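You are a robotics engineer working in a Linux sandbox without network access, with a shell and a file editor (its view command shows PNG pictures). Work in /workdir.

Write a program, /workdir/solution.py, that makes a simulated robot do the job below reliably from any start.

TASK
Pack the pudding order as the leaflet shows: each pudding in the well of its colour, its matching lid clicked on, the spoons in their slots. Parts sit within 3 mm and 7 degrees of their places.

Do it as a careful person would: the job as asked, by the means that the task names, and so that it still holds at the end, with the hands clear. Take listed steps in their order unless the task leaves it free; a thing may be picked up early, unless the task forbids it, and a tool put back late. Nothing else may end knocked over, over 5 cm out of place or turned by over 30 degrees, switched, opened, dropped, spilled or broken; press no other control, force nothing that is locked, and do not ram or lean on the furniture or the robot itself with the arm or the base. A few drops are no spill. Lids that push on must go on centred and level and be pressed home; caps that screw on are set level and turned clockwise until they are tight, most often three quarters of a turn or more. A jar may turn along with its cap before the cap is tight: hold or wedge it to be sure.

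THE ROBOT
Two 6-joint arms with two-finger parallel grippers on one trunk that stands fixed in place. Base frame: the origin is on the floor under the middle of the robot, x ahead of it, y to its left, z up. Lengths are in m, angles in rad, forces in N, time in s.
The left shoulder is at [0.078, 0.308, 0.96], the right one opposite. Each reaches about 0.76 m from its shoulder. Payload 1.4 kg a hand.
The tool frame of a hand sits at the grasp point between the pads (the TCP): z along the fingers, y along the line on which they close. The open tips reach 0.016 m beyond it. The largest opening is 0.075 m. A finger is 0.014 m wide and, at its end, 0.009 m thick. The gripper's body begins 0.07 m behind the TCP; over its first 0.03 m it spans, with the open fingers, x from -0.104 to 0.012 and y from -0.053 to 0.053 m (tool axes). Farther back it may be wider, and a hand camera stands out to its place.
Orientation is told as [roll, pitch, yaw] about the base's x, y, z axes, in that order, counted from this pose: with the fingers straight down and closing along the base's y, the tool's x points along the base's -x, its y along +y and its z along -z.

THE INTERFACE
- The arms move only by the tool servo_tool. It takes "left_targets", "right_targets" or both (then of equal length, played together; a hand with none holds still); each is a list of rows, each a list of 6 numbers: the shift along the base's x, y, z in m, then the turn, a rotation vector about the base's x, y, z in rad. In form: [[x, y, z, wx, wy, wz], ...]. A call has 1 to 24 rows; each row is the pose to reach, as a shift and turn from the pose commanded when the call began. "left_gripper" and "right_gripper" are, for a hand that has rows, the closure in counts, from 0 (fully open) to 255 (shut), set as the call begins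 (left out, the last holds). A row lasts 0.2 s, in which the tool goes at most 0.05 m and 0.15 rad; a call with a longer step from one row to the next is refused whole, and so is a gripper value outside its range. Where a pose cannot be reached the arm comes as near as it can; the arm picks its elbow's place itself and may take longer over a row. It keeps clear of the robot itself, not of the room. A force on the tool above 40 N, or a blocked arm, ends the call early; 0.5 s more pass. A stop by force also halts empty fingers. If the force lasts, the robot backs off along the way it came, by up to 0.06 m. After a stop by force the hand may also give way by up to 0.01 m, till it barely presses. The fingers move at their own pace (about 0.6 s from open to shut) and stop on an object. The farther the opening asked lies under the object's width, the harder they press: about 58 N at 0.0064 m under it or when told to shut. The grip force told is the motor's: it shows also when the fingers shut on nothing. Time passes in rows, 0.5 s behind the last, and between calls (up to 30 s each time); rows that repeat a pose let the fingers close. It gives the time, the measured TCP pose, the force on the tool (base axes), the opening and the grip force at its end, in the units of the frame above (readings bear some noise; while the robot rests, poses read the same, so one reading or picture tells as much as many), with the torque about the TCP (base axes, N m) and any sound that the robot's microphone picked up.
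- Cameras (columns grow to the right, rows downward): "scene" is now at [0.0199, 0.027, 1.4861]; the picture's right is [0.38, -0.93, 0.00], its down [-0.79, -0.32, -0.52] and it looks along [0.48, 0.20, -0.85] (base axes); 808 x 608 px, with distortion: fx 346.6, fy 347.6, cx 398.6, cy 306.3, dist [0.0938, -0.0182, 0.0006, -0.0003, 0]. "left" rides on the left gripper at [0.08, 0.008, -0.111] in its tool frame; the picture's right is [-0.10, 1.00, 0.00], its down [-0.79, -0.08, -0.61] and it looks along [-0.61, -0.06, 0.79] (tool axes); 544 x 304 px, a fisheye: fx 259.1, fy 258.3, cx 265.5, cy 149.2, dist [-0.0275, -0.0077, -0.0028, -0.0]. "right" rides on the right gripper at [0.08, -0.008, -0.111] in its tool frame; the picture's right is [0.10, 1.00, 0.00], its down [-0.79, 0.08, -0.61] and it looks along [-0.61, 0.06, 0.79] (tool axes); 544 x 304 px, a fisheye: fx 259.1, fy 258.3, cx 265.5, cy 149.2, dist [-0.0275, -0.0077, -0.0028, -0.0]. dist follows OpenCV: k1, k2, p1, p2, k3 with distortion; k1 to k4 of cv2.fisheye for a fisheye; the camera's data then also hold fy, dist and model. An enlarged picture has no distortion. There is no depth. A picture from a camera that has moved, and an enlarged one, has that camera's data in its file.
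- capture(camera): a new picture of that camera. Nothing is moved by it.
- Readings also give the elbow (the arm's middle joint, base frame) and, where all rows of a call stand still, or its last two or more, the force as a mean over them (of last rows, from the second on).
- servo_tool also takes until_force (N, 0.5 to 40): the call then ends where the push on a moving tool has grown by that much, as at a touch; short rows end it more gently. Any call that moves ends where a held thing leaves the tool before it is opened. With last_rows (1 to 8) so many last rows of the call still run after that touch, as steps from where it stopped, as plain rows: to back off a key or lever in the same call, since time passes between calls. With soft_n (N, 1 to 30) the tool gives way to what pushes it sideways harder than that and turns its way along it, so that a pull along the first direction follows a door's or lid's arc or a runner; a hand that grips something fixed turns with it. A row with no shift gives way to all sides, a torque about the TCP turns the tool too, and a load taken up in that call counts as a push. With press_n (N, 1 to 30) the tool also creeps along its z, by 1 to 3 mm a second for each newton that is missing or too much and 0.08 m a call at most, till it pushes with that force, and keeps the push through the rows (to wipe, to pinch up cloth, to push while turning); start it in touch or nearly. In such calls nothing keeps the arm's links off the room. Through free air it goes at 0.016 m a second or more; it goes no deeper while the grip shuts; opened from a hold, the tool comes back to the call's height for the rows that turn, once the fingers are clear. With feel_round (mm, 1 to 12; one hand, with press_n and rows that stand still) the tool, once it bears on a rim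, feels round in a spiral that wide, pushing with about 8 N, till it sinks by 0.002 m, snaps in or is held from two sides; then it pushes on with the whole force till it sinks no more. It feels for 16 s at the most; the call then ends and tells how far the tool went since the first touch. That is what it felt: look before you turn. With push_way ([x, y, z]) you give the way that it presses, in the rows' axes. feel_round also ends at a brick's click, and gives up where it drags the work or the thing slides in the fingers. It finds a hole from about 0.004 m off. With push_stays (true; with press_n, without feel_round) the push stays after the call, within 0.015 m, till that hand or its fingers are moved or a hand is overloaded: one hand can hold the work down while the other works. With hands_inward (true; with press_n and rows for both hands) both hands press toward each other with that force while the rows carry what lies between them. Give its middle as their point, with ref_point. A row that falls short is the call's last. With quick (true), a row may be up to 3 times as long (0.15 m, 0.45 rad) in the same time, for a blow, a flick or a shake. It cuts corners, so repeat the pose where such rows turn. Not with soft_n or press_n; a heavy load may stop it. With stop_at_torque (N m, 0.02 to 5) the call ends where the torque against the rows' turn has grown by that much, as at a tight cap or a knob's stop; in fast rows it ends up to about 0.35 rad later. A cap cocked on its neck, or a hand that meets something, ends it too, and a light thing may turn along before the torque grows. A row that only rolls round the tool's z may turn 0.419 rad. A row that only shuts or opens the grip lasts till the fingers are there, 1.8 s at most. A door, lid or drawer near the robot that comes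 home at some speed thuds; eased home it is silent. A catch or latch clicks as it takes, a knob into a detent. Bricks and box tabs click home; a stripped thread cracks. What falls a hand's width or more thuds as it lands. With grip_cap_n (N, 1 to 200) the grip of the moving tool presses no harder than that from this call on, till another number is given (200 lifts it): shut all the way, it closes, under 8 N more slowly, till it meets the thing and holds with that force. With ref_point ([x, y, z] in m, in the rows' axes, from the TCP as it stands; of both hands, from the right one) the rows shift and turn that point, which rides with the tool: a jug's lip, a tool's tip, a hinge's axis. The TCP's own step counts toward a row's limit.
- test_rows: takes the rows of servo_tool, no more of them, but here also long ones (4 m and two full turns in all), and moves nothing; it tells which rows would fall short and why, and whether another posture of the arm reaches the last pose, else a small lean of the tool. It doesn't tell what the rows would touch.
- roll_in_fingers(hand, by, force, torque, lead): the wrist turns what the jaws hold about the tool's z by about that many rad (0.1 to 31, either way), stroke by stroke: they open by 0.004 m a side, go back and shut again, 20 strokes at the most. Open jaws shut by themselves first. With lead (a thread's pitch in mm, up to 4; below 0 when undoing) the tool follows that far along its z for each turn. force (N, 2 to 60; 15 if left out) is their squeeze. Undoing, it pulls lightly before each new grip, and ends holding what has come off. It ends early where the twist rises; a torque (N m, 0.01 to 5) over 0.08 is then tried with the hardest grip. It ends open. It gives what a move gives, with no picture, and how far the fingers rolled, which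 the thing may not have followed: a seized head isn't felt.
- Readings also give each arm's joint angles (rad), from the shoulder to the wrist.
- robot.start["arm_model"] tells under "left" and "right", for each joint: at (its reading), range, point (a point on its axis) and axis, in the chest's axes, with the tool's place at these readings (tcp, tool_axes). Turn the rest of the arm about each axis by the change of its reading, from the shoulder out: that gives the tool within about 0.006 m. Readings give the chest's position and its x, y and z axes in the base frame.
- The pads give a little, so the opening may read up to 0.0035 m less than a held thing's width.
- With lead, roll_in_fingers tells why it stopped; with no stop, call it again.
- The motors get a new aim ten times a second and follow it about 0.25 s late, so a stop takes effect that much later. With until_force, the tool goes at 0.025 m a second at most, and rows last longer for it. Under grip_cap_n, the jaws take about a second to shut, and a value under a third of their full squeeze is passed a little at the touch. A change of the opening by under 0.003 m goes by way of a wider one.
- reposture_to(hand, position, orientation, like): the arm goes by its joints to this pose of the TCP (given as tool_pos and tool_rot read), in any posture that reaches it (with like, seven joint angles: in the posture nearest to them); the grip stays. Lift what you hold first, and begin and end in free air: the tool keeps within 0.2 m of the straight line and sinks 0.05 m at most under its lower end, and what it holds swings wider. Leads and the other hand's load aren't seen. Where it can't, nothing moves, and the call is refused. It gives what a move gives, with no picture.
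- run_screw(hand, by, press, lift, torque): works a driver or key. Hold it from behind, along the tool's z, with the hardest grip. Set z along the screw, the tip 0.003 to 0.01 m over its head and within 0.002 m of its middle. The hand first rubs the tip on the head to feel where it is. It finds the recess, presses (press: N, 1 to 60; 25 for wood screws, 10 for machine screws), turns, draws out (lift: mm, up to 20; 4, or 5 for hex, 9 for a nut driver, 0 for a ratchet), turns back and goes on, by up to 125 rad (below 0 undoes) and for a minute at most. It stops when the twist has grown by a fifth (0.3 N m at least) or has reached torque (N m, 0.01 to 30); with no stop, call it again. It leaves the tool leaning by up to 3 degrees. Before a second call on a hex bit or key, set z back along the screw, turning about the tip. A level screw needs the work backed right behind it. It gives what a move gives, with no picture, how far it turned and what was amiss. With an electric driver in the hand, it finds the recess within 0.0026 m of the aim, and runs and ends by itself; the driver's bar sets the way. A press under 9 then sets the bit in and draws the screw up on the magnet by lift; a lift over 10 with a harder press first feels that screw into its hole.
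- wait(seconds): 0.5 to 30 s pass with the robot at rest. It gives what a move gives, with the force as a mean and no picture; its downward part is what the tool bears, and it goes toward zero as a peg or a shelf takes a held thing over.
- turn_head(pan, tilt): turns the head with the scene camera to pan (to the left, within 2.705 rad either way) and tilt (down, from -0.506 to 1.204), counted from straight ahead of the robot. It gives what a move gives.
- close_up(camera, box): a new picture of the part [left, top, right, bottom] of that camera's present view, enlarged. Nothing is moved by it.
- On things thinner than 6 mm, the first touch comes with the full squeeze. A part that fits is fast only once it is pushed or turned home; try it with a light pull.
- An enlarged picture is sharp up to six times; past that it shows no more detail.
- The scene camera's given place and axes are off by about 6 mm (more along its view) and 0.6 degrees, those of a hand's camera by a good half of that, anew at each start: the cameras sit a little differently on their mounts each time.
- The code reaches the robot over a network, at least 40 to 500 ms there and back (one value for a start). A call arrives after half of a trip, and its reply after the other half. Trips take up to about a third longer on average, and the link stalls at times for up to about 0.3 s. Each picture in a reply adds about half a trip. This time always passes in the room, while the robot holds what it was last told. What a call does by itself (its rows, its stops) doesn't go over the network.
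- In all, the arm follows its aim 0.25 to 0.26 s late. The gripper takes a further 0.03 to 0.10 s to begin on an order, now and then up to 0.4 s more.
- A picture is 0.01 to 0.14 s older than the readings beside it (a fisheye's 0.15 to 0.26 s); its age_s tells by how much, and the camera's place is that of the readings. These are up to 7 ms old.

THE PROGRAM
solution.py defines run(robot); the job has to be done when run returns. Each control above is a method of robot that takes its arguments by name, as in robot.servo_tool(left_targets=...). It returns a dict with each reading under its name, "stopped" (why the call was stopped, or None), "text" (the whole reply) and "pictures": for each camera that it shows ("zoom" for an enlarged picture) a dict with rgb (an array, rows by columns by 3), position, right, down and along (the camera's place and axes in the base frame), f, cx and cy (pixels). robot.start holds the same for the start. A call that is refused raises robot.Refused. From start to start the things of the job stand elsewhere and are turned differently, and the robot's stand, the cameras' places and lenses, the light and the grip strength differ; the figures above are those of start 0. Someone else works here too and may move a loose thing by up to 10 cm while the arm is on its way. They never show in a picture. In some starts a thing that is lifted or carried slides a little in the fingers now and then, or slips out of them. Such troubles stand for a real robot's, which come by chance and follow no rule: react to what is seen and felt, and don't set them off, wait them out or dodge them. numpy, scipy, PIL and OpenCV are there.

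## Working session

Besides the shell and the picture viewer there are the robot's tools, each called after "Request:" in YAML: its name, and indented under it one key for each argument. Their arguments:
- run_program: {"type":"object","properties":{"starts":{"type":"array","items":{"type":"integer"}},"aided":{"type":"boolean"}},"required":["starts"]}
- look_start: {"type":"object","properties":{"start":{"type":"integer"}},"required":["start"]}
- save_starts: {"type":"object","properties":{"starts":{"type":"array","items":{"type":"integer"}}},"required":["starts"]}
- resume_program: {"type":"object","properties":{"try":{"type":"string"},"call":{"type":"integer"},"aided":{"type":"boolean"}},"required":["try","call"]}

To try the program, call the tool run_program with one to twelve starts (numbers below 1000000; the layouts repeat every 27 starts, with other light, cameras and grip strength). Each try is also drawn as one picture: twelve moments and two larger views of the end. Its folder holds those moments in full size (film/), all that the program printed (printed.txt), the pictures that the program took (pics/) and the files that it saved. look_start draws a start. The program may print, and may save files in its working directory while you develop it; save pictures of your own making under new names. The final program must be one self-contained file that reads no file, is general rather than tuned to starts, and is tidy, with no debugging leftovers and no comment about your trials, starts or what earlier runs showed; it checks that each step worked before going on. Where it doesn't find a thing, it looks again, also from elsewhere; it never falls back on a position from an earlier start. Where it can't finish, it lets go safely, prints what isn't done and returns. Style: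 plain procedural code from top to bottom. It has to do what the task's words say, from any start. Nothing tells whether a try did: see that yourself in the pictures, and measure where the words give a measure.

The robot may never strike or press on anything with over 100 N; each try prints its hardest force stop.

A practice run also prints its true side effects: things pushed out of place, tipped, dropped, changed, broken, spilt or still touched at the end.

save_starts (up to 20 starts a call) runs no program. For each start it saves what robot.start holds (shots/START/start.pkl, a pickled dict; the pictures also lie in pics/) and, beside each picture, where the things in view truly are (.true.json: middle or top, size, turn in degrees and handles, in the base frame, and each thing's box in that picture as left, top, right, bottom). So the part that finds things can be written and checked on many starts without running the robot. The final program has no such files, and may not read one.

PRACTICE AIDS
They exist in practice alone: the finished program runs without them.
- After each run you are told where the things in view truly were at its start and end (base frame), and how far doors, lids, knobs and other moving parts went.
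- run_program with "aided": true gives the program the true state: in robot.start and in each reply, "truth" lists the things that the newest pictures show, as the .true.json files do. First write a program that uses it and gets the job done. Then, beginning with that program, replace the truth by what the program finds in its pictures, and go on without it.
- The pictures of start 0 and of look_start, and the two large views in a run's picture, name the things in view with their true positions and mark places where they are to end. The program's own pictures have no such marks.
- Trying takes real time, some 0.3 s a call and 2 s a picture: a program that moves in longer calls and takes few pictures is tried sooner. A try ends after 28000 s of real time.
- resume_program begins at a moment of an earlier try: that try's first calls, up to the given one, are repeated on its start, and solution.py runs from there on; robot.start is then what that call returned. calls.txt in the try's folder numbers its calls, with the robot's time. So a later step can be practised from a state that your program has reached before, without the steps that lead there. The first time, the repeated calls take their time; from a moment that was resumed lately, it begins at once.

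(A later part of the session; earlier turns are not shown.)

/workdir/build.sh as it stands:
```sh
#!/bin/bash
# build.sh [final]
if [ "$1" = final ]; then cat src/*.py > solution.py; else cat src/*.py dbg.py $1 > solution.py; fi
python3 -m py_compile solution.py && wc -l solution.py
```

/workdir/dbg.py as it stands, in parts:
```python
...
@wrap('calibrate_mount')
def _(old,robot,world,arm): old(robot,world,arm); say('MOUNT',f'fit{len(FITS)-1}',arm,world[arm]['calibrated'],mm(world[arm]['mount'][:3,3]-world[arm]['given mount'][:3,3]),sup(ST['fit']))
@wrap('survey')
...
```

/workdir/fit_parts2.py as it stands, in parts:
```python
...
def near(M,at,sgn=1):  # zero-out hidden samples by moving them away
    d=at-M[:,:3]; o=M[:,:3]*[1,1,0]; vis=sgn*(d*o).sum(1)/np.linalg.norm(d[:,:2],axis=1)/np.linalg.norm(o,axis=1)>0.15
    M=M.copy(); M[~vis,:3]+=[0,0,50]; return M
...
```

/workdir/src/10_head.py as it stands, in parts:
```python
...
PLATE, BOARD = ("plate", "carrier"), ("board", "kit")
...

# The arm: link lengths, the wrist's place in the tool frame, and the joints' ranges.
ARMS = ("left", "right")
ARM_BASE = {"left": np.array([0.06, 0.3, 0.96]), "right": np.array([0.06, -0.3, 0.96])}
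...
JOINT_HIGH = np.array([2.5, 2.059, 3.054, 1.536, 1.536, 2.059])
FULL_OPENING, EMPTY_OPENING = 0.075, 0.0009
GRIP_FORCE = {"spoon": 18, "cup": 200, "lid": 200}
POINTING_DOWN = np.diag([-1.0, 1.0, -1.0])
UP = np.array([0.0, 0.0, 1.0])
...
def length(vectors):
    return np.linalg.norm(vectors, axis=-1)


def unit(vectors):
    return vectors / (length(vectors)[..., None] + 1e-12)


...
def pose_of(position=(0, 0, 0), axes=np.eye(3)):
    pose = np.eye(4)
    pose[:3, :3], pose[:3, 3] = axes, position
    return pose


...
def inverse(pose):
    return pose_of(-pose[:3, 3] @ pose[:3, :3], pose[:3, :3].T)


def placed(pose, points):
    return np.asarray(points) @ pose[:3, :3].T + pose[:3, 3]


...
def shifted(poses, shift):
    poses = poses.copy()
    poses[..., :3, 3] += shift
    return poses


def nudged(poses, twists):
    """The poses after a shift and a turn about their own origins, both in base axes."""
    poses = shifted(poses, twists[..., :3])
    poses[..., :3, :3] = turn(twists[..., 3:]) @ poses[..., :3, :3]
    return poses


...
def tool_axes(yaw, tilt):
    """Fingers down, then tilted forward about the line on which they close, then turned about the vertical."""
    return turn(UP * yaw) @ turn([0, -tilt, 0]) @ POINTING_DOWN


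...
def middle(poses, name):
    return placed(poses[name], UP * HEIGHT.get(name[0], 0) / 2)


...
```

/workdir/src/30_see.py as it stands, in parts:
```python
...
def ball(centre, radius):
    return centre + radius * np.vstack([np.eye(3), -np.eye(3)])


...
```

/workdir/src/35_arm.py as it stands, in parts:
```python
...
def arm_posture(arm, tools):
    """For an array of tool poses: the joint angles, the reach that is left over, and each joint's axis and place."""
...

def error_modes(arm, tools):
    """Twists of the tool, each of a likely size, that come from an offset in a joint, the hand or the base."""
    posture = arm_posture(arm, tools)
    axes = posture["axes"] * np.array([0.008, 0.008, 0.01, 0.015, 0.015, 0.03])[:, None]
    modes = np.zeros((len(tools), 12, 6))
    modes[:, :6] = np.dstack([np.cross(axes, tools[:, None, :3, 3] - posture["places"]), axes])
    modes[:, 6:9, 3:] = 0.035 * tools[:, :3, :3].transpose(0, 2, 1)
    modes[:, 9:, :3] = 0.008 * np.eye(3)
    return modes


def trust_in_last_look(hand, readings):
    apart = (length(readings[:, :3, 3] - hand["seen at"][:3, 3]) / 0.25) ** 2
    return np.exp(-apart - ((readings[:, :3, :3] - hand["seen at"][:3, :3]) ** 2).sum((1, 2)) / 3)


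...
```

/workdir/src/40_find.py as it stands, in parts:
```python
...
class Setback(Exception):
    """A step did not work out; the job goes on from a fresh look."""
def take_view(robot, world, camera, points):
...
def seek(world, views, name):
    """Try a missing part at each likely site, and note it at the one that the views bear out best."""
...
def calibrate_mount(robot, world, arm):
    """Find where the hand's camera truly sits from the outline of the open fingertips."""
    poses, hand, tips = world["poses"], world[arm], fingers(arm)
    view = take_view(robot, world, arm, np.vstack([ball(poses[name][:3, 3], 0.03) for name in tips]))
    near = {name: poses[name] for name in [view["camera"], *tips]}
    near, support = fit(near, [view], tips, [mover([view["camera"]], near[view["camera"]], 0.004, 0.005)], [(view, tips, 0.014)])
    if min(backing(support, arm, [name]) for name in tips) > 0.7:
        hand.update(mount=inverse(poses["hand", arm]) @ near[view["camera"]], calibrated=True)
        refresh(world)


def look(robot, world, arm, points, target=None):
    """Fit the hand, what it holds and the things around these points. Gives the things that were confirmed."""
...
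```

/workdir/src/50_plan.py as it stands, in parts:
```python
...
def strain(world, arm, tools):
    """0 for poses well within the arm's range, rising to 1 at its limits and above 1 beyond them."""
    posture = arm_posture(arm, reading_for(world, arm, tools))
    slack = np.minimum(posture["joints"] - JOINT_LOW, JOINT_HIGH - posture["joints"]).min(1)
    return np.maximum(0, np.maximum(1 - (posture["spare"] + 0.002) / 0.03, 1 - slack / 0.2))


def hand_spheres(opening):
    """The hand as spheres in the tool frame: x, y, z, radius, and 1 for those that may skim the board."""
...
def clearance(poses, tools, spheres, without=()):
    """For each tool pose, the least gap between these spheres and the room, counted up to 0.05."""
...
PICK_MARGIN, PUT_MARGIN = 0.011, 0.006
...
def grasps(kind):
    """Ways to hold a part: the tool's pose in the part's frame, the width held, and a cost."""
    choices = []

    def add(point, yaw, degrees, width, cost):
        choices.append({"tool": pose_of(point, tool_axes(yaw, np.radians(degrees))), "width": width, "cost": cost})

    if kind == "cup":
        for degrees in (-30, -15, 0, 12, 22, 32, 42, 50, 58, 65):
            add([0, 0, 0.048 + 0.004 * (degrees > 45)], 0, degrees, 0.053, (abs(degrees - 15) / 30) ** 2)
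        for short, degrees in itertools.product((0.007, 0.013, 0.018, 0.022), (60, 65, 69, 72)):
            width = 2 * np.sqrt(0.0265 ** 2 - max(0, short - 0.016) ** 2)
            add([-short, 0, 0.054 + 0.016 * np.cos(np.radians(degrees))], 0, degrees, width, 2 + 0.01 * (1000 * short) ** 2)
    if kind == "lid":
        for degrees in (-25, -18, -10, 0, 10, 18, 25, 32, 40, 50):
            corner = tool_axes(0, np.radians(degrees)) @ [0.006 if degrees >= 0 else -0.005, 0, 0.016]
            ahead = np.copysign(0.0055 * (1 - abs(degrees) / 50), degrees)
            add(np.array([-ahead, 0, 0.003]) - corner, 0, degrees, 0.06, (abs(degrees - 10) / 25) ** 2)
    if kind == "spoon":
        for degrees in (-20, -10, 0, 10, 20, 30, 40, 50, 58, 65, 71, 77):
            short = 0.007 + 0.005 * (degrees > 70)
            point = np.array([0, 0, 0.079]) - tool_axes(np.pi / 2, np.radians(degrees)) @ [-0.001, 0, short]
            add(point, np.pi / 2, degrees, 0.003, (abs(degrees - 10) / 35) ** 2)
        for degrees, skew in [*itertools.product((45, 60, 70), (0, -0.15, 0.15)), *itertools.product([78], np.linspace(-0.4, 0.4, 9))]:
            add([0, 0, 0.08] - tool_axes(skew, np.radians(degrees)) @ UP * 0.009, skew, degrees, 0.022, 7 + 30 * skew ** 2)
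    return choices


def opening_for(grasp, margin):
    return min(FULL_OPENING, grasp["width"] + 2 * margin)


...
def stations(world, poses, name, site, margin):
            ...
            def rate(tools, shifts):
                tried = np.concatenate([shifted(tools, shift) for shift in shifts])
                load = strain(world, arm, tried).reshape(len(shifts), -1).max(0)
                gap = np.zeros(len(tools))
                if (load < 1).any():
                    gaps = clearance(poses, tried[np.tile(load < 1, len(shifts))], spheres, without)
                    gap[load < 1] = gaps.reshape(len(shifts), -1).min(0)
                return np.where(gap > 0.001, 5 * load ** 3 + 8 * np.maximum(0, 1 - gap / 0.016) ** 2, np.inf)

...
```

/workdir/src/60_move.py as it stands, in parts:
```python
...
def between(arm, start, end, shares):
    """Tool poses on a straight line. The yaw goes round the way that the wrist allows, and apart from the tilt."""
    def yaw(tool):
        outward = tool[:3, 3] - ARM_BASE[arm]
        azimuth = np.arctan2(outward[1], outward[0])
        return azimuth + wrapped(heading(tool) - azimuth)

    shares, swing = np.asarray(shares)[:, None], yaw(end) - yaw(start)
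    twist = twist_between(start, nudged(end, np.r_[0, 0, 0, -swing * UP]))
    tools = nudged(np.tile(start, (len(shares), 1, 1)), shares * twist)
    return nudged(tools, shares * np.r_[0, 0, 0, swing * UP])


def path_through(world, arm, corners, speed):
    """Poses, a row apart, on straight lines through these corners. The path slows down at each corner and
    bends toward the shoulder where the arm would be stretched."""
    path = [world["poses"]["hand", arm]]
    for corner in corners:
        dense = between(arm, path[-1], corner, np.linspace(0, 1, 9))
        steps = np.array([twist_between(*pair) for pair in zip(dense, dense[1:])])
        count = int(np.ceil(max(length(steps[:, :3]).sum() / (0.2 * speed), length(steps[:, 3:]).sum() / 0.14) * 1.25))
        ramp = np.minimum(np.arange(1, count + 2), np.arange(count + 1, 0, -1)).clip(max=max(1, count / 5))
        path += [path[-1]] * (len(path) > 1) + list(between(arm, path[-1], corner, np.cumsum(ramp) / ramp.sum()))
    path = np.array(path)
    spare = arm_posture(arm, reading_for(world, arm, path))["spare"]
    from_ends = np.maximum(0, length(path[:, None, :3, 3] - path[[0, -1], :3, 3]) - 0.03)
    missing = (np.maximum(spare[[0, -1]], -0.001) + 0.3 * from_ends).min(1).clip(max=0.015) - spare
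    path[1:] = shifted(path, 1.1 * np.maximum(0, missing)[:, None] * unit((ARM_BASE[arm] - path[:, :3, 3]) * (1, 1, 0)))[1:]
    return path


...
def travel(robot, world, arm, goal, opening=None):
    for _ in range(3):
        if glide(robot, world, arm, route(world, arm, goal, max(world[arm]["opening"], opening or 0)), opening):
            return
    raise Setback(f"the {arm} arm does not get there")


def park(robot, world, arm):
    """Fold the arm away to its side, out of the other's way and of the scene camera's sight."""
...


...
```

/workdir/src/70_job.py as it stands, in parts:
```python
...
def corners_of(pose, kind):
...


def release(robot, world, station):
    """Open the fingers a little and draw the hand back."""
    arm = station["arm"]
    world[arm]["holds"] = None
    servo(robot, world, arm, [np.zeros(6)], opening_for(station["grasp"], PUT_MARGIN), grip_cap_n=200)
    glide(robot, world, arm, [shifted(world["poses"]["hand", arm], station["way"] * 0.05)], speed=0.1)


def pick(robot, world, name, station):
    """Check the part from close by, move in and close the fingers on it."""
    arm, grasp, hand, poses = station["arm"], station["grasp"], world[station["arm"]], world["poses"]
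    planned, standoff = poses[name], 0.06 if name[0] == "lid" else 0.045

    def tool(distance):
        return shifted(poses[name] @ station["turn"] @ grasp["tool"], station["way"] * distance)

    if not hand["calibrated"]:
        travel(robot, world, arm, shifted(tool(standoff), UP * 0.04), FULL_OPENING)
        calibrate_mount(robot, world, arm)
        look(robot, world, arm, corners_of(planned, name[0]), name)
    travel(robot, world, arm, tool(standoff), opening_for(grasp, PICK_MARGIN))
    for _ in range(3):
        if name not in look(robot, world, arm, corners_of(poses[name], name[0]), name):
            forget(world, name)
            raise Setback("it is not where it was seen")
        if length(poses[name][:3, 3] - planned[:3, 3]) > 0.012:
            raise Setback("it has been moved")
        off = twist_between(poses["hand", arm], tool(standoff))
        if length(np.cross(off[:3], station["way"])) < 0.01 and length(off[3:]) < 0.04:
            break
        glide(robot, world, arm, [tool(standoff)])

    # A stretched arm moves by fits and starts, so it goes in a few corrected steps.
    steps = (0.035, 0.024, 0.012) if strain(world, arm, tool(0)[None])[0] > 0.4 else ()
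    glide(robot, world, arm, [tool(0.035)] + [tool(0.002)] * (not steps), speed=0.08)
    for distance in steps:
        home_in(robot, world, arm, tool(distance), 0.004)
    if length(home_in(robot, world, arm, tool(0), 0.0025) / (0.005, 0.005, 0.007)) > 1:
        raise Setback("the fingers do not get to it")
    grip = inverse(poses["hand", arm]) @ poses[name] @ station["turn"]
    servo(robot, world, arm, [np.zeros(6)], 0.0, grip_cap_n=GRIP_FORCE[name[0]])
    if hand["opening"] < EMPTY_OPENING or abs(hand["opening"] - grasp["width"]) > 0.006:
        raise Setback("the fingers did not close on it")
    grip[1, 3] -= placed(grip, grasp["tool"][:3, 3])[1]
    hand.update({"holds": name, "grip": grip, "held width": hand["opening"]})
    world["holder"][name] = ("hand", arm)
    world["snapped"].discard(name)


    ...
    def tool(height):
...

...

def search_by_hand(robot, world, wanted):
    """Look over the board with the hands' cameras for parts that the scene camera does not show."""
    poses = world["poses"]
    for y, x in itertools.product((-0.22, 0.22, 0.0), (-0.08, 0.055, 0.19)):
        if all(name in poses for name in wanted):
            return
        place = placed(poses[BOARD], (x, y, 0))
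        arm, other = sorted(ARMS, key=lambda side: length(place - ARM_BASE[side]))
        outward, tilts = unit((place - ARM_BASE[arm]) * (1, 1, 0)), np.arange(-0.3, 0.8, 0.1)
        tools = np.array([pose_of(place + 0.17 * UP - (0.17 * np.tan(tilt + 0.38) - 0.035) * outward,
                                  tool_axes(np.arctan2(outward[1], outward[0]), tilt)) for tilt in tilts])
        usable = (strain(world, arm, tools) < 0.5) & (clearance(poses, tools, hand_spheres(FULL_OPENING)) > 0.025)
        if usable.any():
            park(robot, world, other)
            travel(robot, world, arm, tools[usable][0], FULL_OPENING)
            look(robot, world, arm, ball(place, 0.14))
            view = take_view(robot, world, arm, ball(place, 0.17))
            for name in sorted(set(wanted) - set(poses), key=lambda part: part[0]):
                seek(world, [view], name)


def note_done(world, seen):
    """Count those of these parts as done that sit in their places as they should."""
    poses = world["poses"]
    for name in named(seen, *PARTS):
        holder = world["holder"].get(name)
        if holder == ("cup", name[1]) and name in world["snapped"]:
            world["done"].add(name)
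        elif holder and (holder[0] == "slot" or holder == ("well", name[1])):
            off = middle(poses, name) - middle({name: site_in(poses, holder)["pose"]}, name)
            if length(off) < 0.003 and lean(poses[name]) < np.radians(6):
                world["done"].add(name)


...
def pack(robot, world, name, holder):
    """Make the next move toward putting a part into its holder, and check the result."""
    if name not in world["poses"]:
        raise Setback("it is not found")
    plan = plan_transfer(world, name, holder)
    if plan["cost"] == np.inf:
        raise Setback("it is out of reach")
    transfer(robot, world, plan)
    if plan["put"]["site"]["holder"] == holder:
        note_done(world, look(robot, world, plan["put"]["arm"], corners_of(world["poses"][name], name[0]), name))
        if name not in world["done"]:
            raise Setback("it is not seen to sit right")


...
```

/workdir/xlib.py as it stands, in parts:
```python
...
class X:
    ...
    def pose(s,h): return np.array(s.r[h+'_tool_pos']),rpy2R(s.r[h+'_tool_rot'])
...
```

```bash
cd /workdir && python3 - <<'E'
import re
def sub(f,a,b):
    s=open('src/'+f).read(); assert s.count(a)==1,(f,a,s.count(a)); open('src/'+f,'w').write(s.replace(a,b))
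s=open('src/35_arm.py').read()
a=s.index('def error_modes'); b=s.index('def trust_in_last_look')
s=s[:a]+'''def error_modes(arm, tools):
    """Twists of the tool, each of a likely size, that come from an offset in a joint, the hand or the base.
    The position reads truest where the arm rests, so the shifts from a joint's offset count from there."""
    tools = np.concatenate([tools, [pose_of(ARM_BASE[arm] + RESTING_PLACE, POINTING_DOWN)]])
    posture = arm_posture(arm, tools)
    axes = posture["axes"] * JOINT_DOUBT[:, None]
    shifts = np.cross(axes, tools[:, None, :3, 3] - posture["places"])
    modes = np.zeros((len(tools), 12, 6))
    modes[:, :6] = np.dstack([shifts - shifts[-1], axes])
    modes[:, 6:9, 3:] = 0.012 * tools[:, :3, :3].transpose(0, 2, 1)
    modes[:, 9:, :3] = 0.005 * np.eye(3)
    return modes[:-1]


'''+s[b:]
open('src/35_arm.py','w').write(s)
sub('10_head.py','FULL_OPENING, EMPTY','JOINT_DOUBT = np.array([0.008, 0.011, 0.017, 0.047, 0.028, 0.035])\nRESTING_PLACE = np.array([0.25, 0.0, 0.01])\nFULL_OPENING, EMPTY')
sub('10_head.py',"and the joints' ranges.","the joints' ranges and how far off they may read.")
sub('60_move.py','''    """Tool poses on a straight line. The yaw goes round the way that the wrist allows, and apart from the tilt."""''',
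'''    """Tool poses on a line that is straight, but for a bend round the arm's own base. The yaw goes round the way
    that the wrist allows, and apart from the tilt."""''')
sub('60_move.py','''    tools = nudged(np.tile(start, (len(shares), 1, 1)), shares * twist)
''','''    tools = nudged(np.tile(start, (len(shares), 1, 1)), shares * twist)
    away = (np.concatenate([tools, [start, end]])[:, :3, 3] - ARM_BASE[arm]) * (1, 1, 0)
    too_near = np.maximum(0, min(0.19, *length(away[-2:])) - length(away))
    tools = shifted(tools, (unit(away) * too_near[:, None])[:-2])
''')
sub('60_move.py','''        count = int(np.ceil(max(length(steps[:, :3]).sum() / (0.2 * speed), length(steps[:, 3:]).sum() / 0.14) * 1.25))''',
'''        count = int(np.ceil(10 * max(length(steps[:, :3]).max() / (0.2 * speed), length(steps[:, 3:]).max() / 0.14)))''')
sub('70_job.py','''    if not hand["calibrated"]:
        travel(robot, world, arm, shifted(tool(standoff), UP * 0.04), FULL_OPENING)
        calibrate_mount(robot, world, arm)
        look(robot, world, arm, corners_of(planned, name[0]), name)
''','')
sub('70_job.py','''            raise Setback("it has been moved")
''','''            raise Setback("it has been moved")
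        if strain(world, arm, tool(0)[None])[0] > min(1.0, max(0.75, expected + 0.15)):
            raise Setback("it is a farther stretch than it seemed")
''')
sub('70_job.py','''    travel(robot, world, arm, tool(standoff), opening_for(grasp, PICK_MARGIN))
''','''    expected = strain(world, arm, tool(0)[None])[0]
    travel(robot, world, arm, tool(standoff), opening_for(grasp, PICK_MARGIN))
''')
s=open('src/70_job.py').read()
a=s.index('def search_by_hand'); b=s.index('def note_done')
s=s[:a]+'''def hover(robot, world, arm, place):
    """Bring the open hand to where its camera looks down at a place. Tells whether the arm has such a pose."""
    outward = unit((place - ARM_BASE[arm]) * (1, 1, 0))
    tools = np.array([pose_of(place + 0.17 * UP - (0.17 * np.tan(tilt + 0.38) - 0.035) * outward,
                              tool_axes(np.arctan2(outward[1], outward[0]), tilt)) for tilt in np.arange(-0.3, 0.8, 0.1)])
    usable = (strain(world, arm, tools) < 0.3) & (clearance(world["poses"], tools, hand_spheres(FULL_OPENING)) > 0.025)
    if usable.any():
        travel(robot, world, arm, tools[usable][0], FULL_OPENING)
    return usable.any()


def calibrate(robot, world, arm, name):
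    """Before a hand's first job, measure how its camera sits and how far off it reads, at the carrier or the part."""
    for place in (middle(world["poses"], PLATE), world["poses"][name][:3, 3]):
        if hover(robot, world, arm, place):
            calibrate_mount(robot, world, arm)
            if look(robot, world, arm, ball(place, 0.11)):
                world[arm]["calibrated"] = True
                return
    raise Setback(f"the {arm} hand does not find its bearings")


def search_by_hand(robot, world, wanted):
    """Look over the board with the hands' cameras for parts that the scene camera does not show."""
    poses = world["poses"]
    places = [placed(poses[BOARD], (x, y, 0)) for y in (-0.22, 0.22, 0.0) for x in (-0.08, 0.055, 0.19)]
    for place in places:
        if all(name in poses for name in wanted):
            return
        arm, other = sorted(ARMS, key=lambda side: length(place - ARM_BASE[side]))
        park(robot, world, other)
        if hover(robot, world, arm, place):
            look(robot, world, arm, ball(place, 0.14))
            view = take_view(robot, world, arm, ball(place, 0.17))
            for name in sorted(set(wanted) - set(poses), key=lambda part: part[0]):
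                seek(world, [view], name)


'''+s[b:]
open('src/70_job.py','w').write(s)
sub('70_job.py','''        raise Setback("it is out of reach")
''','''        raise Setback("it is out of reach")
    if not world[plan["pick"]["arm"]]["calibrated"]:
        return calibrate(robot, world, plan["pick"]["arm"], plan["name"])
''')
sub('40_find.py','''        hand.update(mount=inverse(poses["hand", arm]) @ near[view["camera"]], calibrated=True)''','''        hand["mount"] = inverse(poses["hand", arm]) @ near[view["camera"]]''')
sub('50_plan.py','0.022, 7 + 30 * skew ** 2)','0.022, 10 + 40 * skew ** 2)')
E
sed -i "s/world\[arm\]\['calibrated'\],mm/mm/" dbg.py; grep -n "MOUNT" dbg.py | cut -c1-200
```

```text
52:def _(old,robot,world,arm): old(robot,world,arm); say('MOUNT',f'fit{len(FITS)-1}',arm,mm(world[arm]['mount'][:3,3]-world[arm]['given mount'][:3,3]),sup(ST['fit']))
```

```bash
cd /workdir && python3 - <<'E'
def sub(f,a,b):
    s=open('src/'+f).read(); assert s.count(a)==1,(f,a,s.count(a)); open('src/'+f,'w').write(s.replace(a,b))
sub('10_head.py','GRIP_FORCE = {"spoon": 18, "cup": 200, "lid": 200}\n','LIGHT_GRIP, FULL_GRIP = 18, 200\n')
sub('50_plan.py','''    """Ways to hold a part: the tool's pose in the part's frame, the width held, and a cost."""''','''    """Ways to hold a part: the tool's pose in the part's frame, the width held, a cost and the squeeze."""''')
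sub('50_plan.py','''    def add(point, yaw, degrees, width, cost):
        choices.append({"tool": pose_of(point, tool_axes(yaw, np.radians(degrees))), "width": width, "cost": cost})
''','''    def add(point, yaw, degrees, width, cost, force=LIGHT_GRIP):
        tool = pose_of(point, tool_axes(yaw, np.radians(degrees)))
        choices.append({"tool": tool, "width": width, "cost": cost, "force": force})
''')
sub('50_plan.py','0.053, (abs(degrees - 15) / 30) ** 2)','0.053, ((degrees - 15) / 30) ** 2, FULL_GRIP)')
sub('50_plan.py','0.06, (abs(degrees - 10) / 25) ** 2)','0.06, ((degrees - 10) / 25) ** 2, FULL_GRIP)')
sub('50_plan.py','0.003, (abs(degrees - 10) / 35) ** 2)','0.003, ((degrees - 10) / 35) ** 2)')
sub('50_plan.py','''                return np.where(gap > 0.001, 5 * load ** 3 + 8 * np.maximum(0, 1 - gap / 0.016) ** 2, np.inf)''',
'''                costs = 5 * load ** 3 + 200 * np.maximum(0, load - 0.75) ** 2 + 8 * np.maximum(0, 1 - gap / 0.016) ** 2
                return np.where(gap > 0.001, costs, np.inf)''')
sub('70_job.py','grip_cap_n=GRIP_FORCE[name[0]]','grip_cap_n=grasp["force"]')
sub('70_job.py','grip_cap_n=200','grip_cap_n=FULL_GRIP')
E
./build.sh
```

```text
1629 solution.py
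```

Request:
run_program:
  starts: [55,57,60,61,63,66,68,72,73,74]

```text
start 55: the program ran to its end; ended at 290 s after 111 calls; force stops 0; side effects: none; picture: runs/019_start55/film.png
truly, at the start (base frame, m): matcha pudding middle [0.522, 0.15, 0.778], turned -52.0 degrees; mango pudding middle [0.645, 0.146, 0.778], turned 149.0 degrees; berry pudding middle [0.564, 0.287, 0.778], turned -152.0 degrees; cocoa pudding middle [0.675, -0.103, 0.778], turned -43.0 degrees; birch spoon middle [0.679, 0.028, 0.795], turned -135.0 degrees; birch spoon middle [0.636, -0.014, 0.795], turned -135.0 degrees; birch spoon middle [0.382, -0.269, 0.795], turned -135.0 degrees; birch spoon middle [0.339, -0.311, 0.795], turned -135.0 degrees; green pudding lid middle [0.251, -0.319, 0.755], turned -64.0 degrees; yellow pudding lid middle [0.281, -0.156, 0.755], turned 123.0 degrees; pink pudding lid middle [0.485, -0.279, 0.755], turned 64.0 degrees; brown pudding lid middle [0.342, -0.235, 0.755], turned 49.0 degrees; pulp carrier middle [0.417, -0.049, 0.764], turned -135.0 degrees; pudding board middle [0.456, -0.088, 0.758], turned -135.0 degrees; slim battery pack middle [0.488, -0.375, 1.353], turned -135.0 degrees; slim battery pack middle [0.449, -0.414, 1.353], turned -135.0 degrees
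truly, at the end (base frame, m): matcha pudding middle [0.522, 0.15, 0.778], turned -52.0 degrees; mango pudding middle [0.645, 0.146, 0.778], turned 149.0 degrees; berry pudding middle [0.564, 0.287, 0.778], turned -152.0 degrees; cocoa pudding middle [0.675, -0.103, 0.778], turned -43.0 degrees; birch spoon middle [0.436, -0.155, 0.806], turned -135.0 degrees; birch spoon middle [0.464, -0.127, 0.806], turned -135.0 degrees; birch spoon middle [0.382, -0.269, 0.795], turned -135.0 degrees; birch spoon middle [0.492, -0.099, 0.806], turned -135.0 degrees; green pudding lid middle [0.251, -0.319, 0.755], turned -64.0 degrees; yellow pudding lid middle [0.281, -0.156, 0.755], turned 123.0 degrees; pink pudding lid middle [0.485, -0.279, 0.755], turned 64.0 degrees; brown pudding lid middle [0.342, -0.235, 0.755], turned 50.0 degrees; pulp carrier middle [0.419, -0.053, 0.768], turned -135.0 degrees; pudding board middle [0.456, -0.088, 0.758], turned -135.0 degrees; pudding order leaflet middle [0.684, -0.379, 0.873], turned -125.0 degrees
the survey - the right arm was stopped: stopped in row 11 (right hand): the arm was blocked; the commanded pose is now the measured one
the survey - the right arm does not get there
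the survey - the right arm does not get there
the survey - the right arm does not get there
the survey - the right arm does not get there
Not packed: spoon 2, cup matcha, cup mango, cup cocoa, cup berry, lid matcha, lid mango, lid cocoa, lid berry

start 57: the program ran to its end; ended at 845 s after 310 calls; force stops 0; side effects: none; picture: runs/019_start57/film.png
truly, at the start (base frame, m): matcha pudding middle [0.534, 0.173, 0.778], turned -135.0 degrees; mango pudding middle [0.776, 0.122, 0.778], turned -46.0 degrees; berry pudding middle [0.587, 0.287, 0.778], turned -77.0 degrees; cocoa pudding middle [0.639, 0.147, 0.778], turned 117.0 degrees; birch spoon middle [0.714, 0.064, 0.795], turned -135.0 degrees; birch spoon middle [0.672, 0.021, 0.795], turned -135.0 degrees; birch spoon middle [0.417, -0.233, 0.795], turned -135.0 degrees; birch spoon middle [0.375, -0.276, 0.795], turned -135.0 degrees; green pudding lid middle [0.332, -0.172, 0.755], turned -73.0 degrees; yellow pudding lid middle [0.533, -0.21, 0.755], turned 67.0 degrees; pink pudding lid middle [0.371, -0.365, 0.755], turned -147.0 degrees; brown pudding lid middle [0.297, -0.318, 0.755], turned -33.0 degrees; pulp carrier middle [0.453, -0.014, 0.764], turned -135.0 degrees; pudding board middle [0.491, -0.053, 0.758], turned -135.0 degrees
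truly, at the end (base frame, m): matcha pudding middle [0.504, 0.001, 0.782], turned -169.0 degrees; mango pudding middle [0.439, -0.064, 0.782], turned -60.0 degrees; berry pudding middle [0.443, 0.063, 0.782], turned -107.0 degrees; cocoa pudding middle [0.378, -0.003, 0.782], turned 89.0 degrees; birch spoon middle [0.475, -0.119, 0.799], turned -135.0 degrees; birch spoon middle [0.558, -0.034, 0.799], turned -135.0 degrees; birch spoon middle [0.529, -0.061, 0.799], turned -135.0 degrees; birch spoon middle [0.502, -0.089, 0.799], turned -135.0 degrees; green pudding lid middle [0.504, 0.001, 0.812], turned -47.0 degrees; yellow pudding lid middle [0.439, -0.064, 0.812], turned 118.0 degrees; pink pudding lid middle [0.443, 0.063, 0.812], turned -123.0 degrees; brown pudding lid middle [0.378, -0.003, 0.812], turned 43.0 degrees
The order is packed.

start 60: the program ran to its end; ended at 910 s after 444 calls; force stops 0; side effects: none; picture: runs/019_start60/film.png
truly, at the start (base frame, m): matcha pudding middle [0.534, 0.073, 0.778], turned 136.0 degrees; mango pudding middle [0.643, 0.255, 0.778], turned -44.0 degrees; berry pudding middle [0.692, 0.071, 0.778], turned -115.0 degrees; cocoa pudding middle [0.522, 0.174, 0.778], turned 6.0 degrees; birch spoon middle [0.714, -0.007, 0.795], turned -135.0 degrees; birch spoon middle [0.672, -0.049, 0.795], turned -135.0 degrees; birch spoon middle [0.417, -0.304, 0.795], turned -135.0 degrees; birch spoon middle [0.375, -0.346, 0.795], turned -135.0 degrees; green pudding lid middle [0.426, -0.419, 0.755], turned -112.0 degrees; yellow pudding lid middle [0.523, -0.281, 0.755], turned 128.0 degrees; pink pudding lid middle [0.366, -0.269, 0.755], turned -23.0 degrees; brown pudding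 lid middle [0.202, -0.23, 0.755], turned -135.0 degrees; pulp carrier middle [0.453, -0.085, 0.764], turned -135.0 degrees; pudding board middle [0.491, -0.124, 0.758], turned -135.0 degrees; pudding order leaflet middle [0.74, -0.343, 0.873], turned -136.0 degrees
truly, at the end (base frame, m): matcha pudding middle [0.506, -0.07, 0.782], turned 122.0 degrees; mango pudding middle [0.643, 0.255, 0.778], turned -44.0 degrees; berry pudding middle [0.443, -0.009, 0.782], turned -133.0 degrees; cocoa pudding middle [0.379, -0.073, 0.782], turned -29.0 degrees; birch spoon middle [0.53, -0.133, 0.799], turned -134.0 degrees; birch spoon middle [0.559, -0.104, 0.799], turned -136.0 degrees; birch spoon middle [0.504, -0.161, 0.799], turned -135.0 degrees; birch spoon middle [0.473, -0.187, 0.799], turned -135.0 degrees; green pudding lid middle [0.506, -0.07, 0.812], turned -96.0 degrees; yellow pudding lid middle [0.523, -0.281, 0.755], turned 128.0 degrees; pink pudding lid middle [0.443, -0.009, 0.812], turned 54.0 degrees; brown pudding lid middle [0.199, -0.231, 0.755], turned -135.0 degrees
lid cocoa - it goes neither into its place nor back
lid cocoa - it is out of reach
lid cocoa - it is out of reach
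lid cocoa - it is out of reach
lid cocoa - it is out of reach
Not packed: cup mango, lid mango, lid cocoa

start 61: the program ran to its end; ended at 764 s after 292 calls; force stops 0; side effects: none; picture: runs/019_start61/film.png
truly, at the start (base frame, m): matcha pudding middle [0.73, -0.075, 0.778], turned -63.0 degrees; mango pudding middle [0.681, 0.112, 0.778], turned 14.0 degrees; berry pudding middle [0.581, 0.144, 0.778], turned 138.0 degrees; cocoa pudding middle [0.424, 0.072, 0.778], turned -12.0 degrees; birch spoon middle [0.679, -0.042, 0.795], turned -135.0 degrees; birch spoon middle [0.636, -0.085, 0.795], turned -135.0 degrees; birch spoon middle [0.382, -0.339, 0.795], turned -135.0 degrees; birch spoon middle [0.339, -0.382, 0.795], turned -135.0 degrees; green pudding lid middle [0.394, -0.446, 0.755], turned -89.0 degrees; yellow pudding lid middle [0.519, -0.232, 0.755], turned -133.0 degrees; pink pudding lid middle [0.631, -0.186, 0.755], turned -171.0 degrees; brown pudding lid middle [0.26, -0.408, 0.755], turned 168.0 degrees; pulp carrier middle [0.417, -0.12, 0.764], turned -135.0 degrees; pudding board middle [0.456, -0.159, 0.758], turned -135.0 degrees; pudding order leaflet middle [0.726, -0.357, 0.873], turned -136.0 degrees
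truly, at the end (base frame, m): matcha pudding middle [0.467, -0.108, 0.782], turned -52.0 degrees; mango pudding middle [0.403, -0.173, 0.782], turned -53.0 degrees; berry pudding middle [0.406, -0.045, 0.782], turned 110.0 degrees; cocoa pudding middle [0.341, -0.109, 0.782], turned -35.0 degrees; birch spoon middle [0.435, -0.225, 0.799], turned -135.0 degrees; birch spoon middle [0.465, -0.198, 0.799], turned -135.0 degrees; birch spoon middle [0.492, -0.168, 0.799], turned -135.0 degrees; birch spoon middle [0.521, -0.141, 0.799], turned -135.0 degrees; green pudding lid middle [0.467, -0.108, 0.812], turned -100.0 degrees; yellow pudding lid middle [0.403, -0.173, 0.812], turned -2.0 degrees; pink pudding lid middle [0.406, -0.045, 0.812], turned -161.0 degrees; brown pudding lid middle [0.341, -0.109, 0.812], turned -68.0 degrees
The order is packed.

start 63: the program ran to its end; ended at 801 s after 387 calls; force stops 0; side effects: none; picture: runs/019_start63/film.png
truly, at the start (base frame, m): matcha pudding middle [0.599, 0.218, 0.778], turned 109.0 degrees; mango pudding middle [0.605, 0.062, 0.778], turned 80.0 degrees; berry pudding middle [0.442, 0.122, 0.778], turned -109.0 degrees; cocoa pudding middle [0.67, -0.086, 0.778], turned -114.0 degrees; birch spoon middle [0.643, -0.007, 0.795], turned -135.0 degrees; birch spoon middle [0.601, -0.049, 0.795], turned -135.0 degrees; birch spoon middle [0.346, -0.304, 0.795], turned -135.0 degrees; birch spoon middle [0.304, -0.346, 0.795], turned -135.0 degrees; green pudding lid middle [0.246, -0.277, 0.755], turned 144.0 degrees; yellow pudding lid middle [0.481, -0.238, 0.755], turned -110.0 degrees; pink pudding lid middle [0.245, -0.403, 0.755], turned -152.0 degrees; brown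 pudding lid middle [0.36, -0.424, 0.755], turned 63.0 degrees; pulp carrier middle [0.382, -0.085, 0.764], turned -135.0 degrees; pudding board middle [0.421, -0.124, 0.758], turned -135.0 degrees; pudding order leaflet middle [0.669, -0.349, 0.873], turned -137.0 degrees; slim battery pack middle [0.453, -0.41, 1.353], turned -135.0 degrees
truly, at the end (base frame, m): matcha pudding middle [0.434, -0.072, 0.782], turned 73.0 degrees; mango pudding middle [0.368, -0.136, 0.782], turned 48.0 degrees; berry pudding middle [0.371, -0.009, 0.782], turned -129.0 degrees; cocoa pudding middle [0.305, -0.073, 0.782], turned -90.0 degrees; birch spoon middle [0.48, -0.137, 0.756], turned -55.0 degrees; birch spoon middle [0.401, -0.19, 0.799], turned -135.0 degrees; birch spoon middle [0.457, -0.133, 0.799], turned -135.0 degrees; birch spoon middle [0.486, -0.106, 0.799], turned -135.0 degrees; green pudding lid middle [0.434, -0.072, 0.812], turned 170.0 degrees; yellow pudding lid middle [0.368, -0.136, 0.812], turned -45.0 degrees; pink pudding lid middle [0.371, -0.009, 0.812], turned -17.0 degrees; brown pudding lid middle [0.305, -0.073, 0.812], turned 145.0 degrees
spoon 3 - it is not found
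spoon 3 - it is not found
Not packed: spoon 3

start 66: the program ran to its end; ended at 1117 s after 442 calls; force stops 0; side effects: none; picture: runs/019_start66/film.png
truly, at the start (base frame, m): matcha pudding middle [0.553, 0.28, 0.778], turned 136.0 degrees; mango pudding middle [0.658, -0.041, 0.778], turned 36.0 degrees; berry pudding middle [0.764, 0.29, 0.778], turned -155.0 degrees; cocoa pudding middle [0.581, -0.107, 0.778], turned -2.0 degrees; birch spoon middle [0.785, 0.134, 0.795], turned -135.0 degrees; birch spoon middle [0.742, 0.092, 0.795], turned -135.0 degrees; birch spoon middle [0.488, -0.163, 0.795], turned -135.0 degrees; birch spoon middle [0.445, -0.205, 0.795], turned -135.0 degrees; green pudding lid middle [0.504, -0.216, 0.755], turned -45.0 degrees; yellow pudding lid middle [0.357, -0.163, 0.755], turned -40.0 degrees; pink pudding lid middle [0.424, -0.05, 0.755], turned -31.0 degrees; brown pudding lid middle [0.272, -0.088, 0.755], turned -135.0 degrees; pulp carrier middle [0.523, 0.057, 0.764], turned -135.0 degrees; pudding board middle [0.562, 0.018, 0.758], turned -135.0 degrees
truly, at the end (base frame, m): matcha pudding middle [0.576, 0.071, 0.782], turned 112.0 degrees; mango pudding middle [0.51, 0.007, 0.782], turned 5.0 degrees; berry pudding middle [0.514, 0.134, 0.782], turned 170.0 degrees; cocoa pudding middle [0.449, 0.069, 0.782], turned 6.0 degrees; birch spoon middle [0.727, 0.16, 0.749], turned 72.0 degrees; birch spoon middle [0.63, 0.038, 0.799], turned -134.0 degrees; birch spoon middle [0.6, 0.009, 0.799], turned -135.0 degrees; birch spoon middle [0.544, -0.047, 0.799], turned -135.0 degrees; green pudding lid middle [0.576, 0.071, 0.812], turned 26.0 degrees; yellow pudding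 lid middle [0.51, 0.007, 0.812], turned -21.0 degrees; pink pudding lid middle [0.514, 0.134, 0.812], turned 53.0 degrees; brown pudding lid middle [0.449, 0.069, 0.812], turned -109.0 degrees
spoon 2 - the left arm was stopped: stopped in row 3 (left hand): the held thing left the tool; the commanded pose is now the measured one
spoon 2 - it is not where it was seen
spoon 2 - it is not where it was seen
spoon 2 - it is not where it was seen
lid cocoa - it is not where it was seen
Not packed: spoon 2

start 68: the program ran to its end; ended at 1042 s after 511 calls; force stops 0; side effects: none; picture: runs/019_start68/film.png
truly, at the start (base frame, m): matcha pudding middle [0.478, 0.123, 0.778], turned -78.0 degrees; mango pudding middle [0.71, -0.103, 0.778], turned -108.0 degrees; berry pudding middle [0.783, 0.062, 0.778], turned -107.0 degrees; cocoa pudding middle [0.617, 0.204, 0.778], turned 133.0 degrees; birch spoon middle [0.714, -0.007, 0.795], turned -135.0 degrees; birch spoon middle [0.672, -0.049, 0.795], turned -135.0 degrees; birch spoon middle [0.417, -0.304, 0.795], turned -135.0 degrees; birch spoon middle [0.375, -0.346, 0.795], turned -135.0 degrees; green pudding lid middle [0.286, -0.355, 0.755], turned 176.0 degrees; yellow pudding lid middle [0.53, 0.03, 0.755], turned -127.0 degrees; pink pudding lid middle [0.543, -0.279, 0.755], turned -39.0 degrees; brown pudding lid middle [0.202, -0.23, 0.755], turned -135.0 degrees; pulp carrier middle [0.453, -0.085, 0.764], turned -135.0 degrees; pudding board middle [0.491, -0.124, 0.758], turned -135.0 degrees
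truly, at the end (base frame, m): matcha pudding middle [0.506, -0.07, 0.782], turned -95.0 degrees; mango pudding middle [0.441, -0.135, 0.782], turned -117.0 degrees; berry pudding middle [0.783, 0.062, 0.778], turned -107.0 degrees; cocoa pudding middle [0.378, -0.074, 0.782], turned 99.0 degrees; birch spoon middle [0.474, -0.189, 0.799], turned -135.0 degrees; birch spoon middle [0.501, -0.159, 0.799], turned -135.0 degrees; birch spoon middle [0.529, -0.131, 0.799], turned -135.0 degrees; birch spoon middle [0.559, -0.104, 0.799], turned -136.0 degrees; green pudding lid middle [0.506, -0.07, 0.812], turned -174.0 degrees; yellow pudding lid middle [0.441, -0.135, 0.812], turned -169.0 degrees; pink pudding lid middle [0.543, -0.279, 0.755], turned -39.0 degrees; brown pudding lid middle [0.201, -0.231, 0.755], turned -133.0 degrees
cup cocoa - it is not where it was seen
cup berry - it is out of reach
cup berry - it is out of reach
cup berry - it is out of reach
cup berry - it is out of reach
cup berry - it is out of reach
lid cocoa - it goes neither into its place nor back
lid cocoa - it goes neither into its place nor back
lid cocoa - it goes neither into its place nor back
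lid cocoa - row 11 steps farther than a row can; nothing moved
lid cocoa - it goes neither into its place nor back
Not packed: cup berry, lid cocoa, lid berry

start 72: the program ran to its end; ended at 829 s after 346 calls; force stops 0; side effects: none; picture: runs/019_start72/film.png
truly, at the start (base frame, m): matcha pudding middle [0.499, 0.161, 0.778], turned 96.0 degrees; mango pudding middle [0.653, -0.078, 0.778], turned 168.0 degrees; berry pudding middle [0.755, 0.191, 0.778], turned -41.0 degrees; cocoa pudding middle [0.622, 0.226, 0.778], turned -152.0 degrees; birch spoon middle [0.714, 0.064, 0.795], turned -135.0 degrees; birch spoon middle [0.672, 0.021, 0.795], turned -135.0 degrees; birch spoon middle [0.417, -0.233, 0.795], turned -135.0 degrees; birch spoon middle [0.375, -0.276, 0.795], turned -135.0 degrees; green pudding lid middle [0.358, -0.129, 0.755], turned -102.0 degrees; yellow pudding lid middle [0.265, -0.095, 0.755], turned -135.0 degrees; pink pudding lid middle [0.548, -0.179, 0.755], turned 107.0 degrees; brown pudding lid middle [0.294, -0.351, 0.755], turned 94.0 degrees; pulp carrier middle [0.453, -0.014, 0.764], turned -135.0 degrees; pudding board middle [0.491, -0.053, 0.758], turned -135.0 degrees
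truly, at the end (base frame, m): matcha pudding middle [0.506, -0.002, 0.786], turned 79.0 degrees; mango pudding middle [0.443, -0.067, 0.786], turned 134.0 degrees; berry pudding middle [0.443, 0.06, 0.783], turned -63.0 degrees; cocoa pudding middle [0.38, -0.007, 0.783], turned 171.0 degrees; birch spoon middle [0.531, -0.063, 0.806], turned -134.0 degrees; birch spoon middle [0.559, -0.033, 0.806], turned -134.0 degrees; birch spoon middle [0.504, -0.091, 0.806], turned -134.0 degrees; birch spoon middle [0.476, -0.12, 0.806], turned -134.0 degrees; green pudding lid middle [0.505, -0.001, 0.816], turned -142.0 degrees; yellow pudding lid middle [0.442, -0.066, 0.816], turned -116.0 degrees; pink pudding lid middle [0.442, 0.061, 0.813], turned 169.0 degrees; brown pudding lid middle [0.379, -0.006, 0.813], turned -164.0 degrees
The order is packed.

start 73: the program ran to its end; ended at 927 s after 428 calls; force stops 0; side effects: none; picture: runs/019_start73/film.png
truly, at the start (base frame, m): matcha pudding middle [0.613, 0.073, 0.778], turned -2.0 degrees; mango pudding middle [0.701, -0.073, 0.778], turned 117.0 degrees; berry pudding middle [0.574, 0.206, 0.778], turned -17.0 degrees; cocoa pudding middle [0.538, -0.21, 0.778], turned -42.0 degrees; birch spoon middle [0.672, 0.021, 0.795], turned -135.0 degrees; birch spoon middle [0.417, -0.233, 0.795], turned -135.0 degrees; birch spoon middle [0.375, -0.276, 0.795], turned -135.0 degrees; green pudding lid middle [0.301, -0.071, 0.755], turned 97.0 degrees; yellow pudding lid middle [0.353, -0.163, 0.755], turned 177.0 degrees; pink pudding lid middle [0.466, -0.26, 0.755], turned 36.0 degrees; brown pudding lid middle [0.328, -0.339, 0.755], turned 41.0 degrees; pulp carrier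 middle [0.453, -0.014, 0.764], turned -135.0 degrees; pudding board middle [0.491, -0.053, 0.758], turned -135.0 degrees; pudding order leaflet middle [0.742, -0.331, 0.873], turned -128.0 degrees
truly, at the end (base frame, m): matcha pudding middle [0.507, -0.005, 0.786], turned -12.0 degrees; mango pudding middle [0.441, -0.067, 0.786], turned 103.0 degrees; berry pudding middle [0.447, 0.059, 0.783], turned -59.0 degrees; cocoa pudding middle [0.38, -0.004, 0.783], turned -9.0 degrees; birch spoon middle [0.548, 0.0, 0.759], turned 168.0 degrees; birch spoon middle [0.558, -0.038, 0.806], turned -136.0 degrees; birch spoon middle [0.471, -0.121, 0.806], turned -136.0 degrees; birch spoon middle [0.5, -0.093, 0.806], turned -136.0 degrees; green pudding lid middle [0.506, -0.004, 0.816], turned 58.0 degrees; yellow pudding lid middle [0.44, -0.066, 0.816], turned -101.0 degrees; pink pudding lid middle [0.446, 0.06, 0.813], turned 104.0 degrees; brown pudding lid middle [0.38, -0.003, 0.813], turned 138.0 degrees
spoon 3 - it is not seen to sit right
spoon 2 - it is not seen to sit right
spoon 3 - it is not where it was seen
spoon 3 - it is not found
cup berry - it is not where it was seen
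Not packed: spoon 3

start 74: the program ran to its end; ended at 11 s after 6 calls; force stops 0; side effects: none; picture: runs/019_start74/film.png
truly, at the start (base frame, m): matcha pudding middle [0.494, 0.12, 0.778], turned -67.0 degrees; mango pudding middle [0.759, 0.021, 0.778], turned 119.0 degrees; berry pudding middle [0.666, -0.085, 0.778], turned -3.0 degrees; cocoa pudding middle [0.557, 0.202, 0.778], turned 106.0 degrees; birch spoon middle [0.679, 0.028, 0.795], turned -135.0 degrees; birch spoon middle [0.636, -0.014, 0.795], turned -135.0 degrees; birch spoon middle [0.382, -0.269, 0.795], turned -135.0 degrees; birch spoon middle [0.339, -0.311, 0.795], turned -135.0 degrees; green pudding lid middle [0.281, -0.263, 0.755], turned 55.0 degrees; yellow pudding lid middle [0.454, -0.249, 0.755], turned -56.0 degrees; pink pudding lid middle [0.559, -0.147, 0.755], turned 120.0 degrees; brown pudding lid middle [0.368, -0.206, 0.755], turned 120.0 degrees; pulp carrier middle [0.417, -0.049, 0.764], turned -135.0 degrees; pudding board middle [0.456, -0.088, 0.758], turned -135.0 degrees; slim battery pack middle [0.488, -0.375, 1.353], turned -135.0 degrees; slim battery pack middle [0.449, -0.414, 1.353], turned -135.0 degrees
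truly, at the end (base frame, m): matcha pudding middle [0.494, 0.12, 0.778], turned -67.0 degrees; mango pudding middle [0.759, 0.021, 0.778], turned 119.0 degrees; berry pudding middle [0.666, -0.085, 0.778], turned -3.0 degrees; cocoa pudding middle [0.557, 0.202, 0.778], turned 106.0 degrees; birch spoon middle [0.679, 0.028, 0.795], turned -135.0 degrees; birch spoon middle [0.636, -0.014, 0.795], turned -135.0 degrees; birch spoon middle [0.382, -0.269, 0.795], turned -135.0 degrees; birch spoon middle [0.339, -0.311, 0.795], turned -135.0 degrees; green pudding lid middle [0.281, -0.263, 0.755], turned 55.0 degrees; yellow pudding lid middle [0.454, -0.249, 0.755], turned -56.0 degrees; pink pudding lid middle [0.559, -0.147, 0.755], turned 120.0 degrees; brown pudding lid middle [0.368, -0.206, 0.755], turned 120.0 degrees; slim battery pack middle [0.449, -0.414, 1.353], turned -135.0 degrees
the survey - the right arm was stopped: stopped in row 11 (right hand): the arm was blocked; the commanded pose is now the measured one
the survey - the right arm was stopped: stopped in row 3 (right hand): the arm was blocked; the commanded pose is now the measured one
the survey - the right arm was stopped: stopped in row 4 (right hand): the arm was blocked; the commanded pose is now the measured one
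the survey - the right arm was stopped: stopped in row 3 (right hand): the arm was blocked; the commanded pose is now the measured one
the survey - the right arm was stopped: stopped in row 2 (right hand): the arm was blocked; the commanded pose is now the measured one
Not packed: spoon 0, spoon 1, spoon 2, spoon 3, cup matcha, cup mango, cup cocoa, cup berry, lid matcha, lid mango, lid cocoa, lid berry
```

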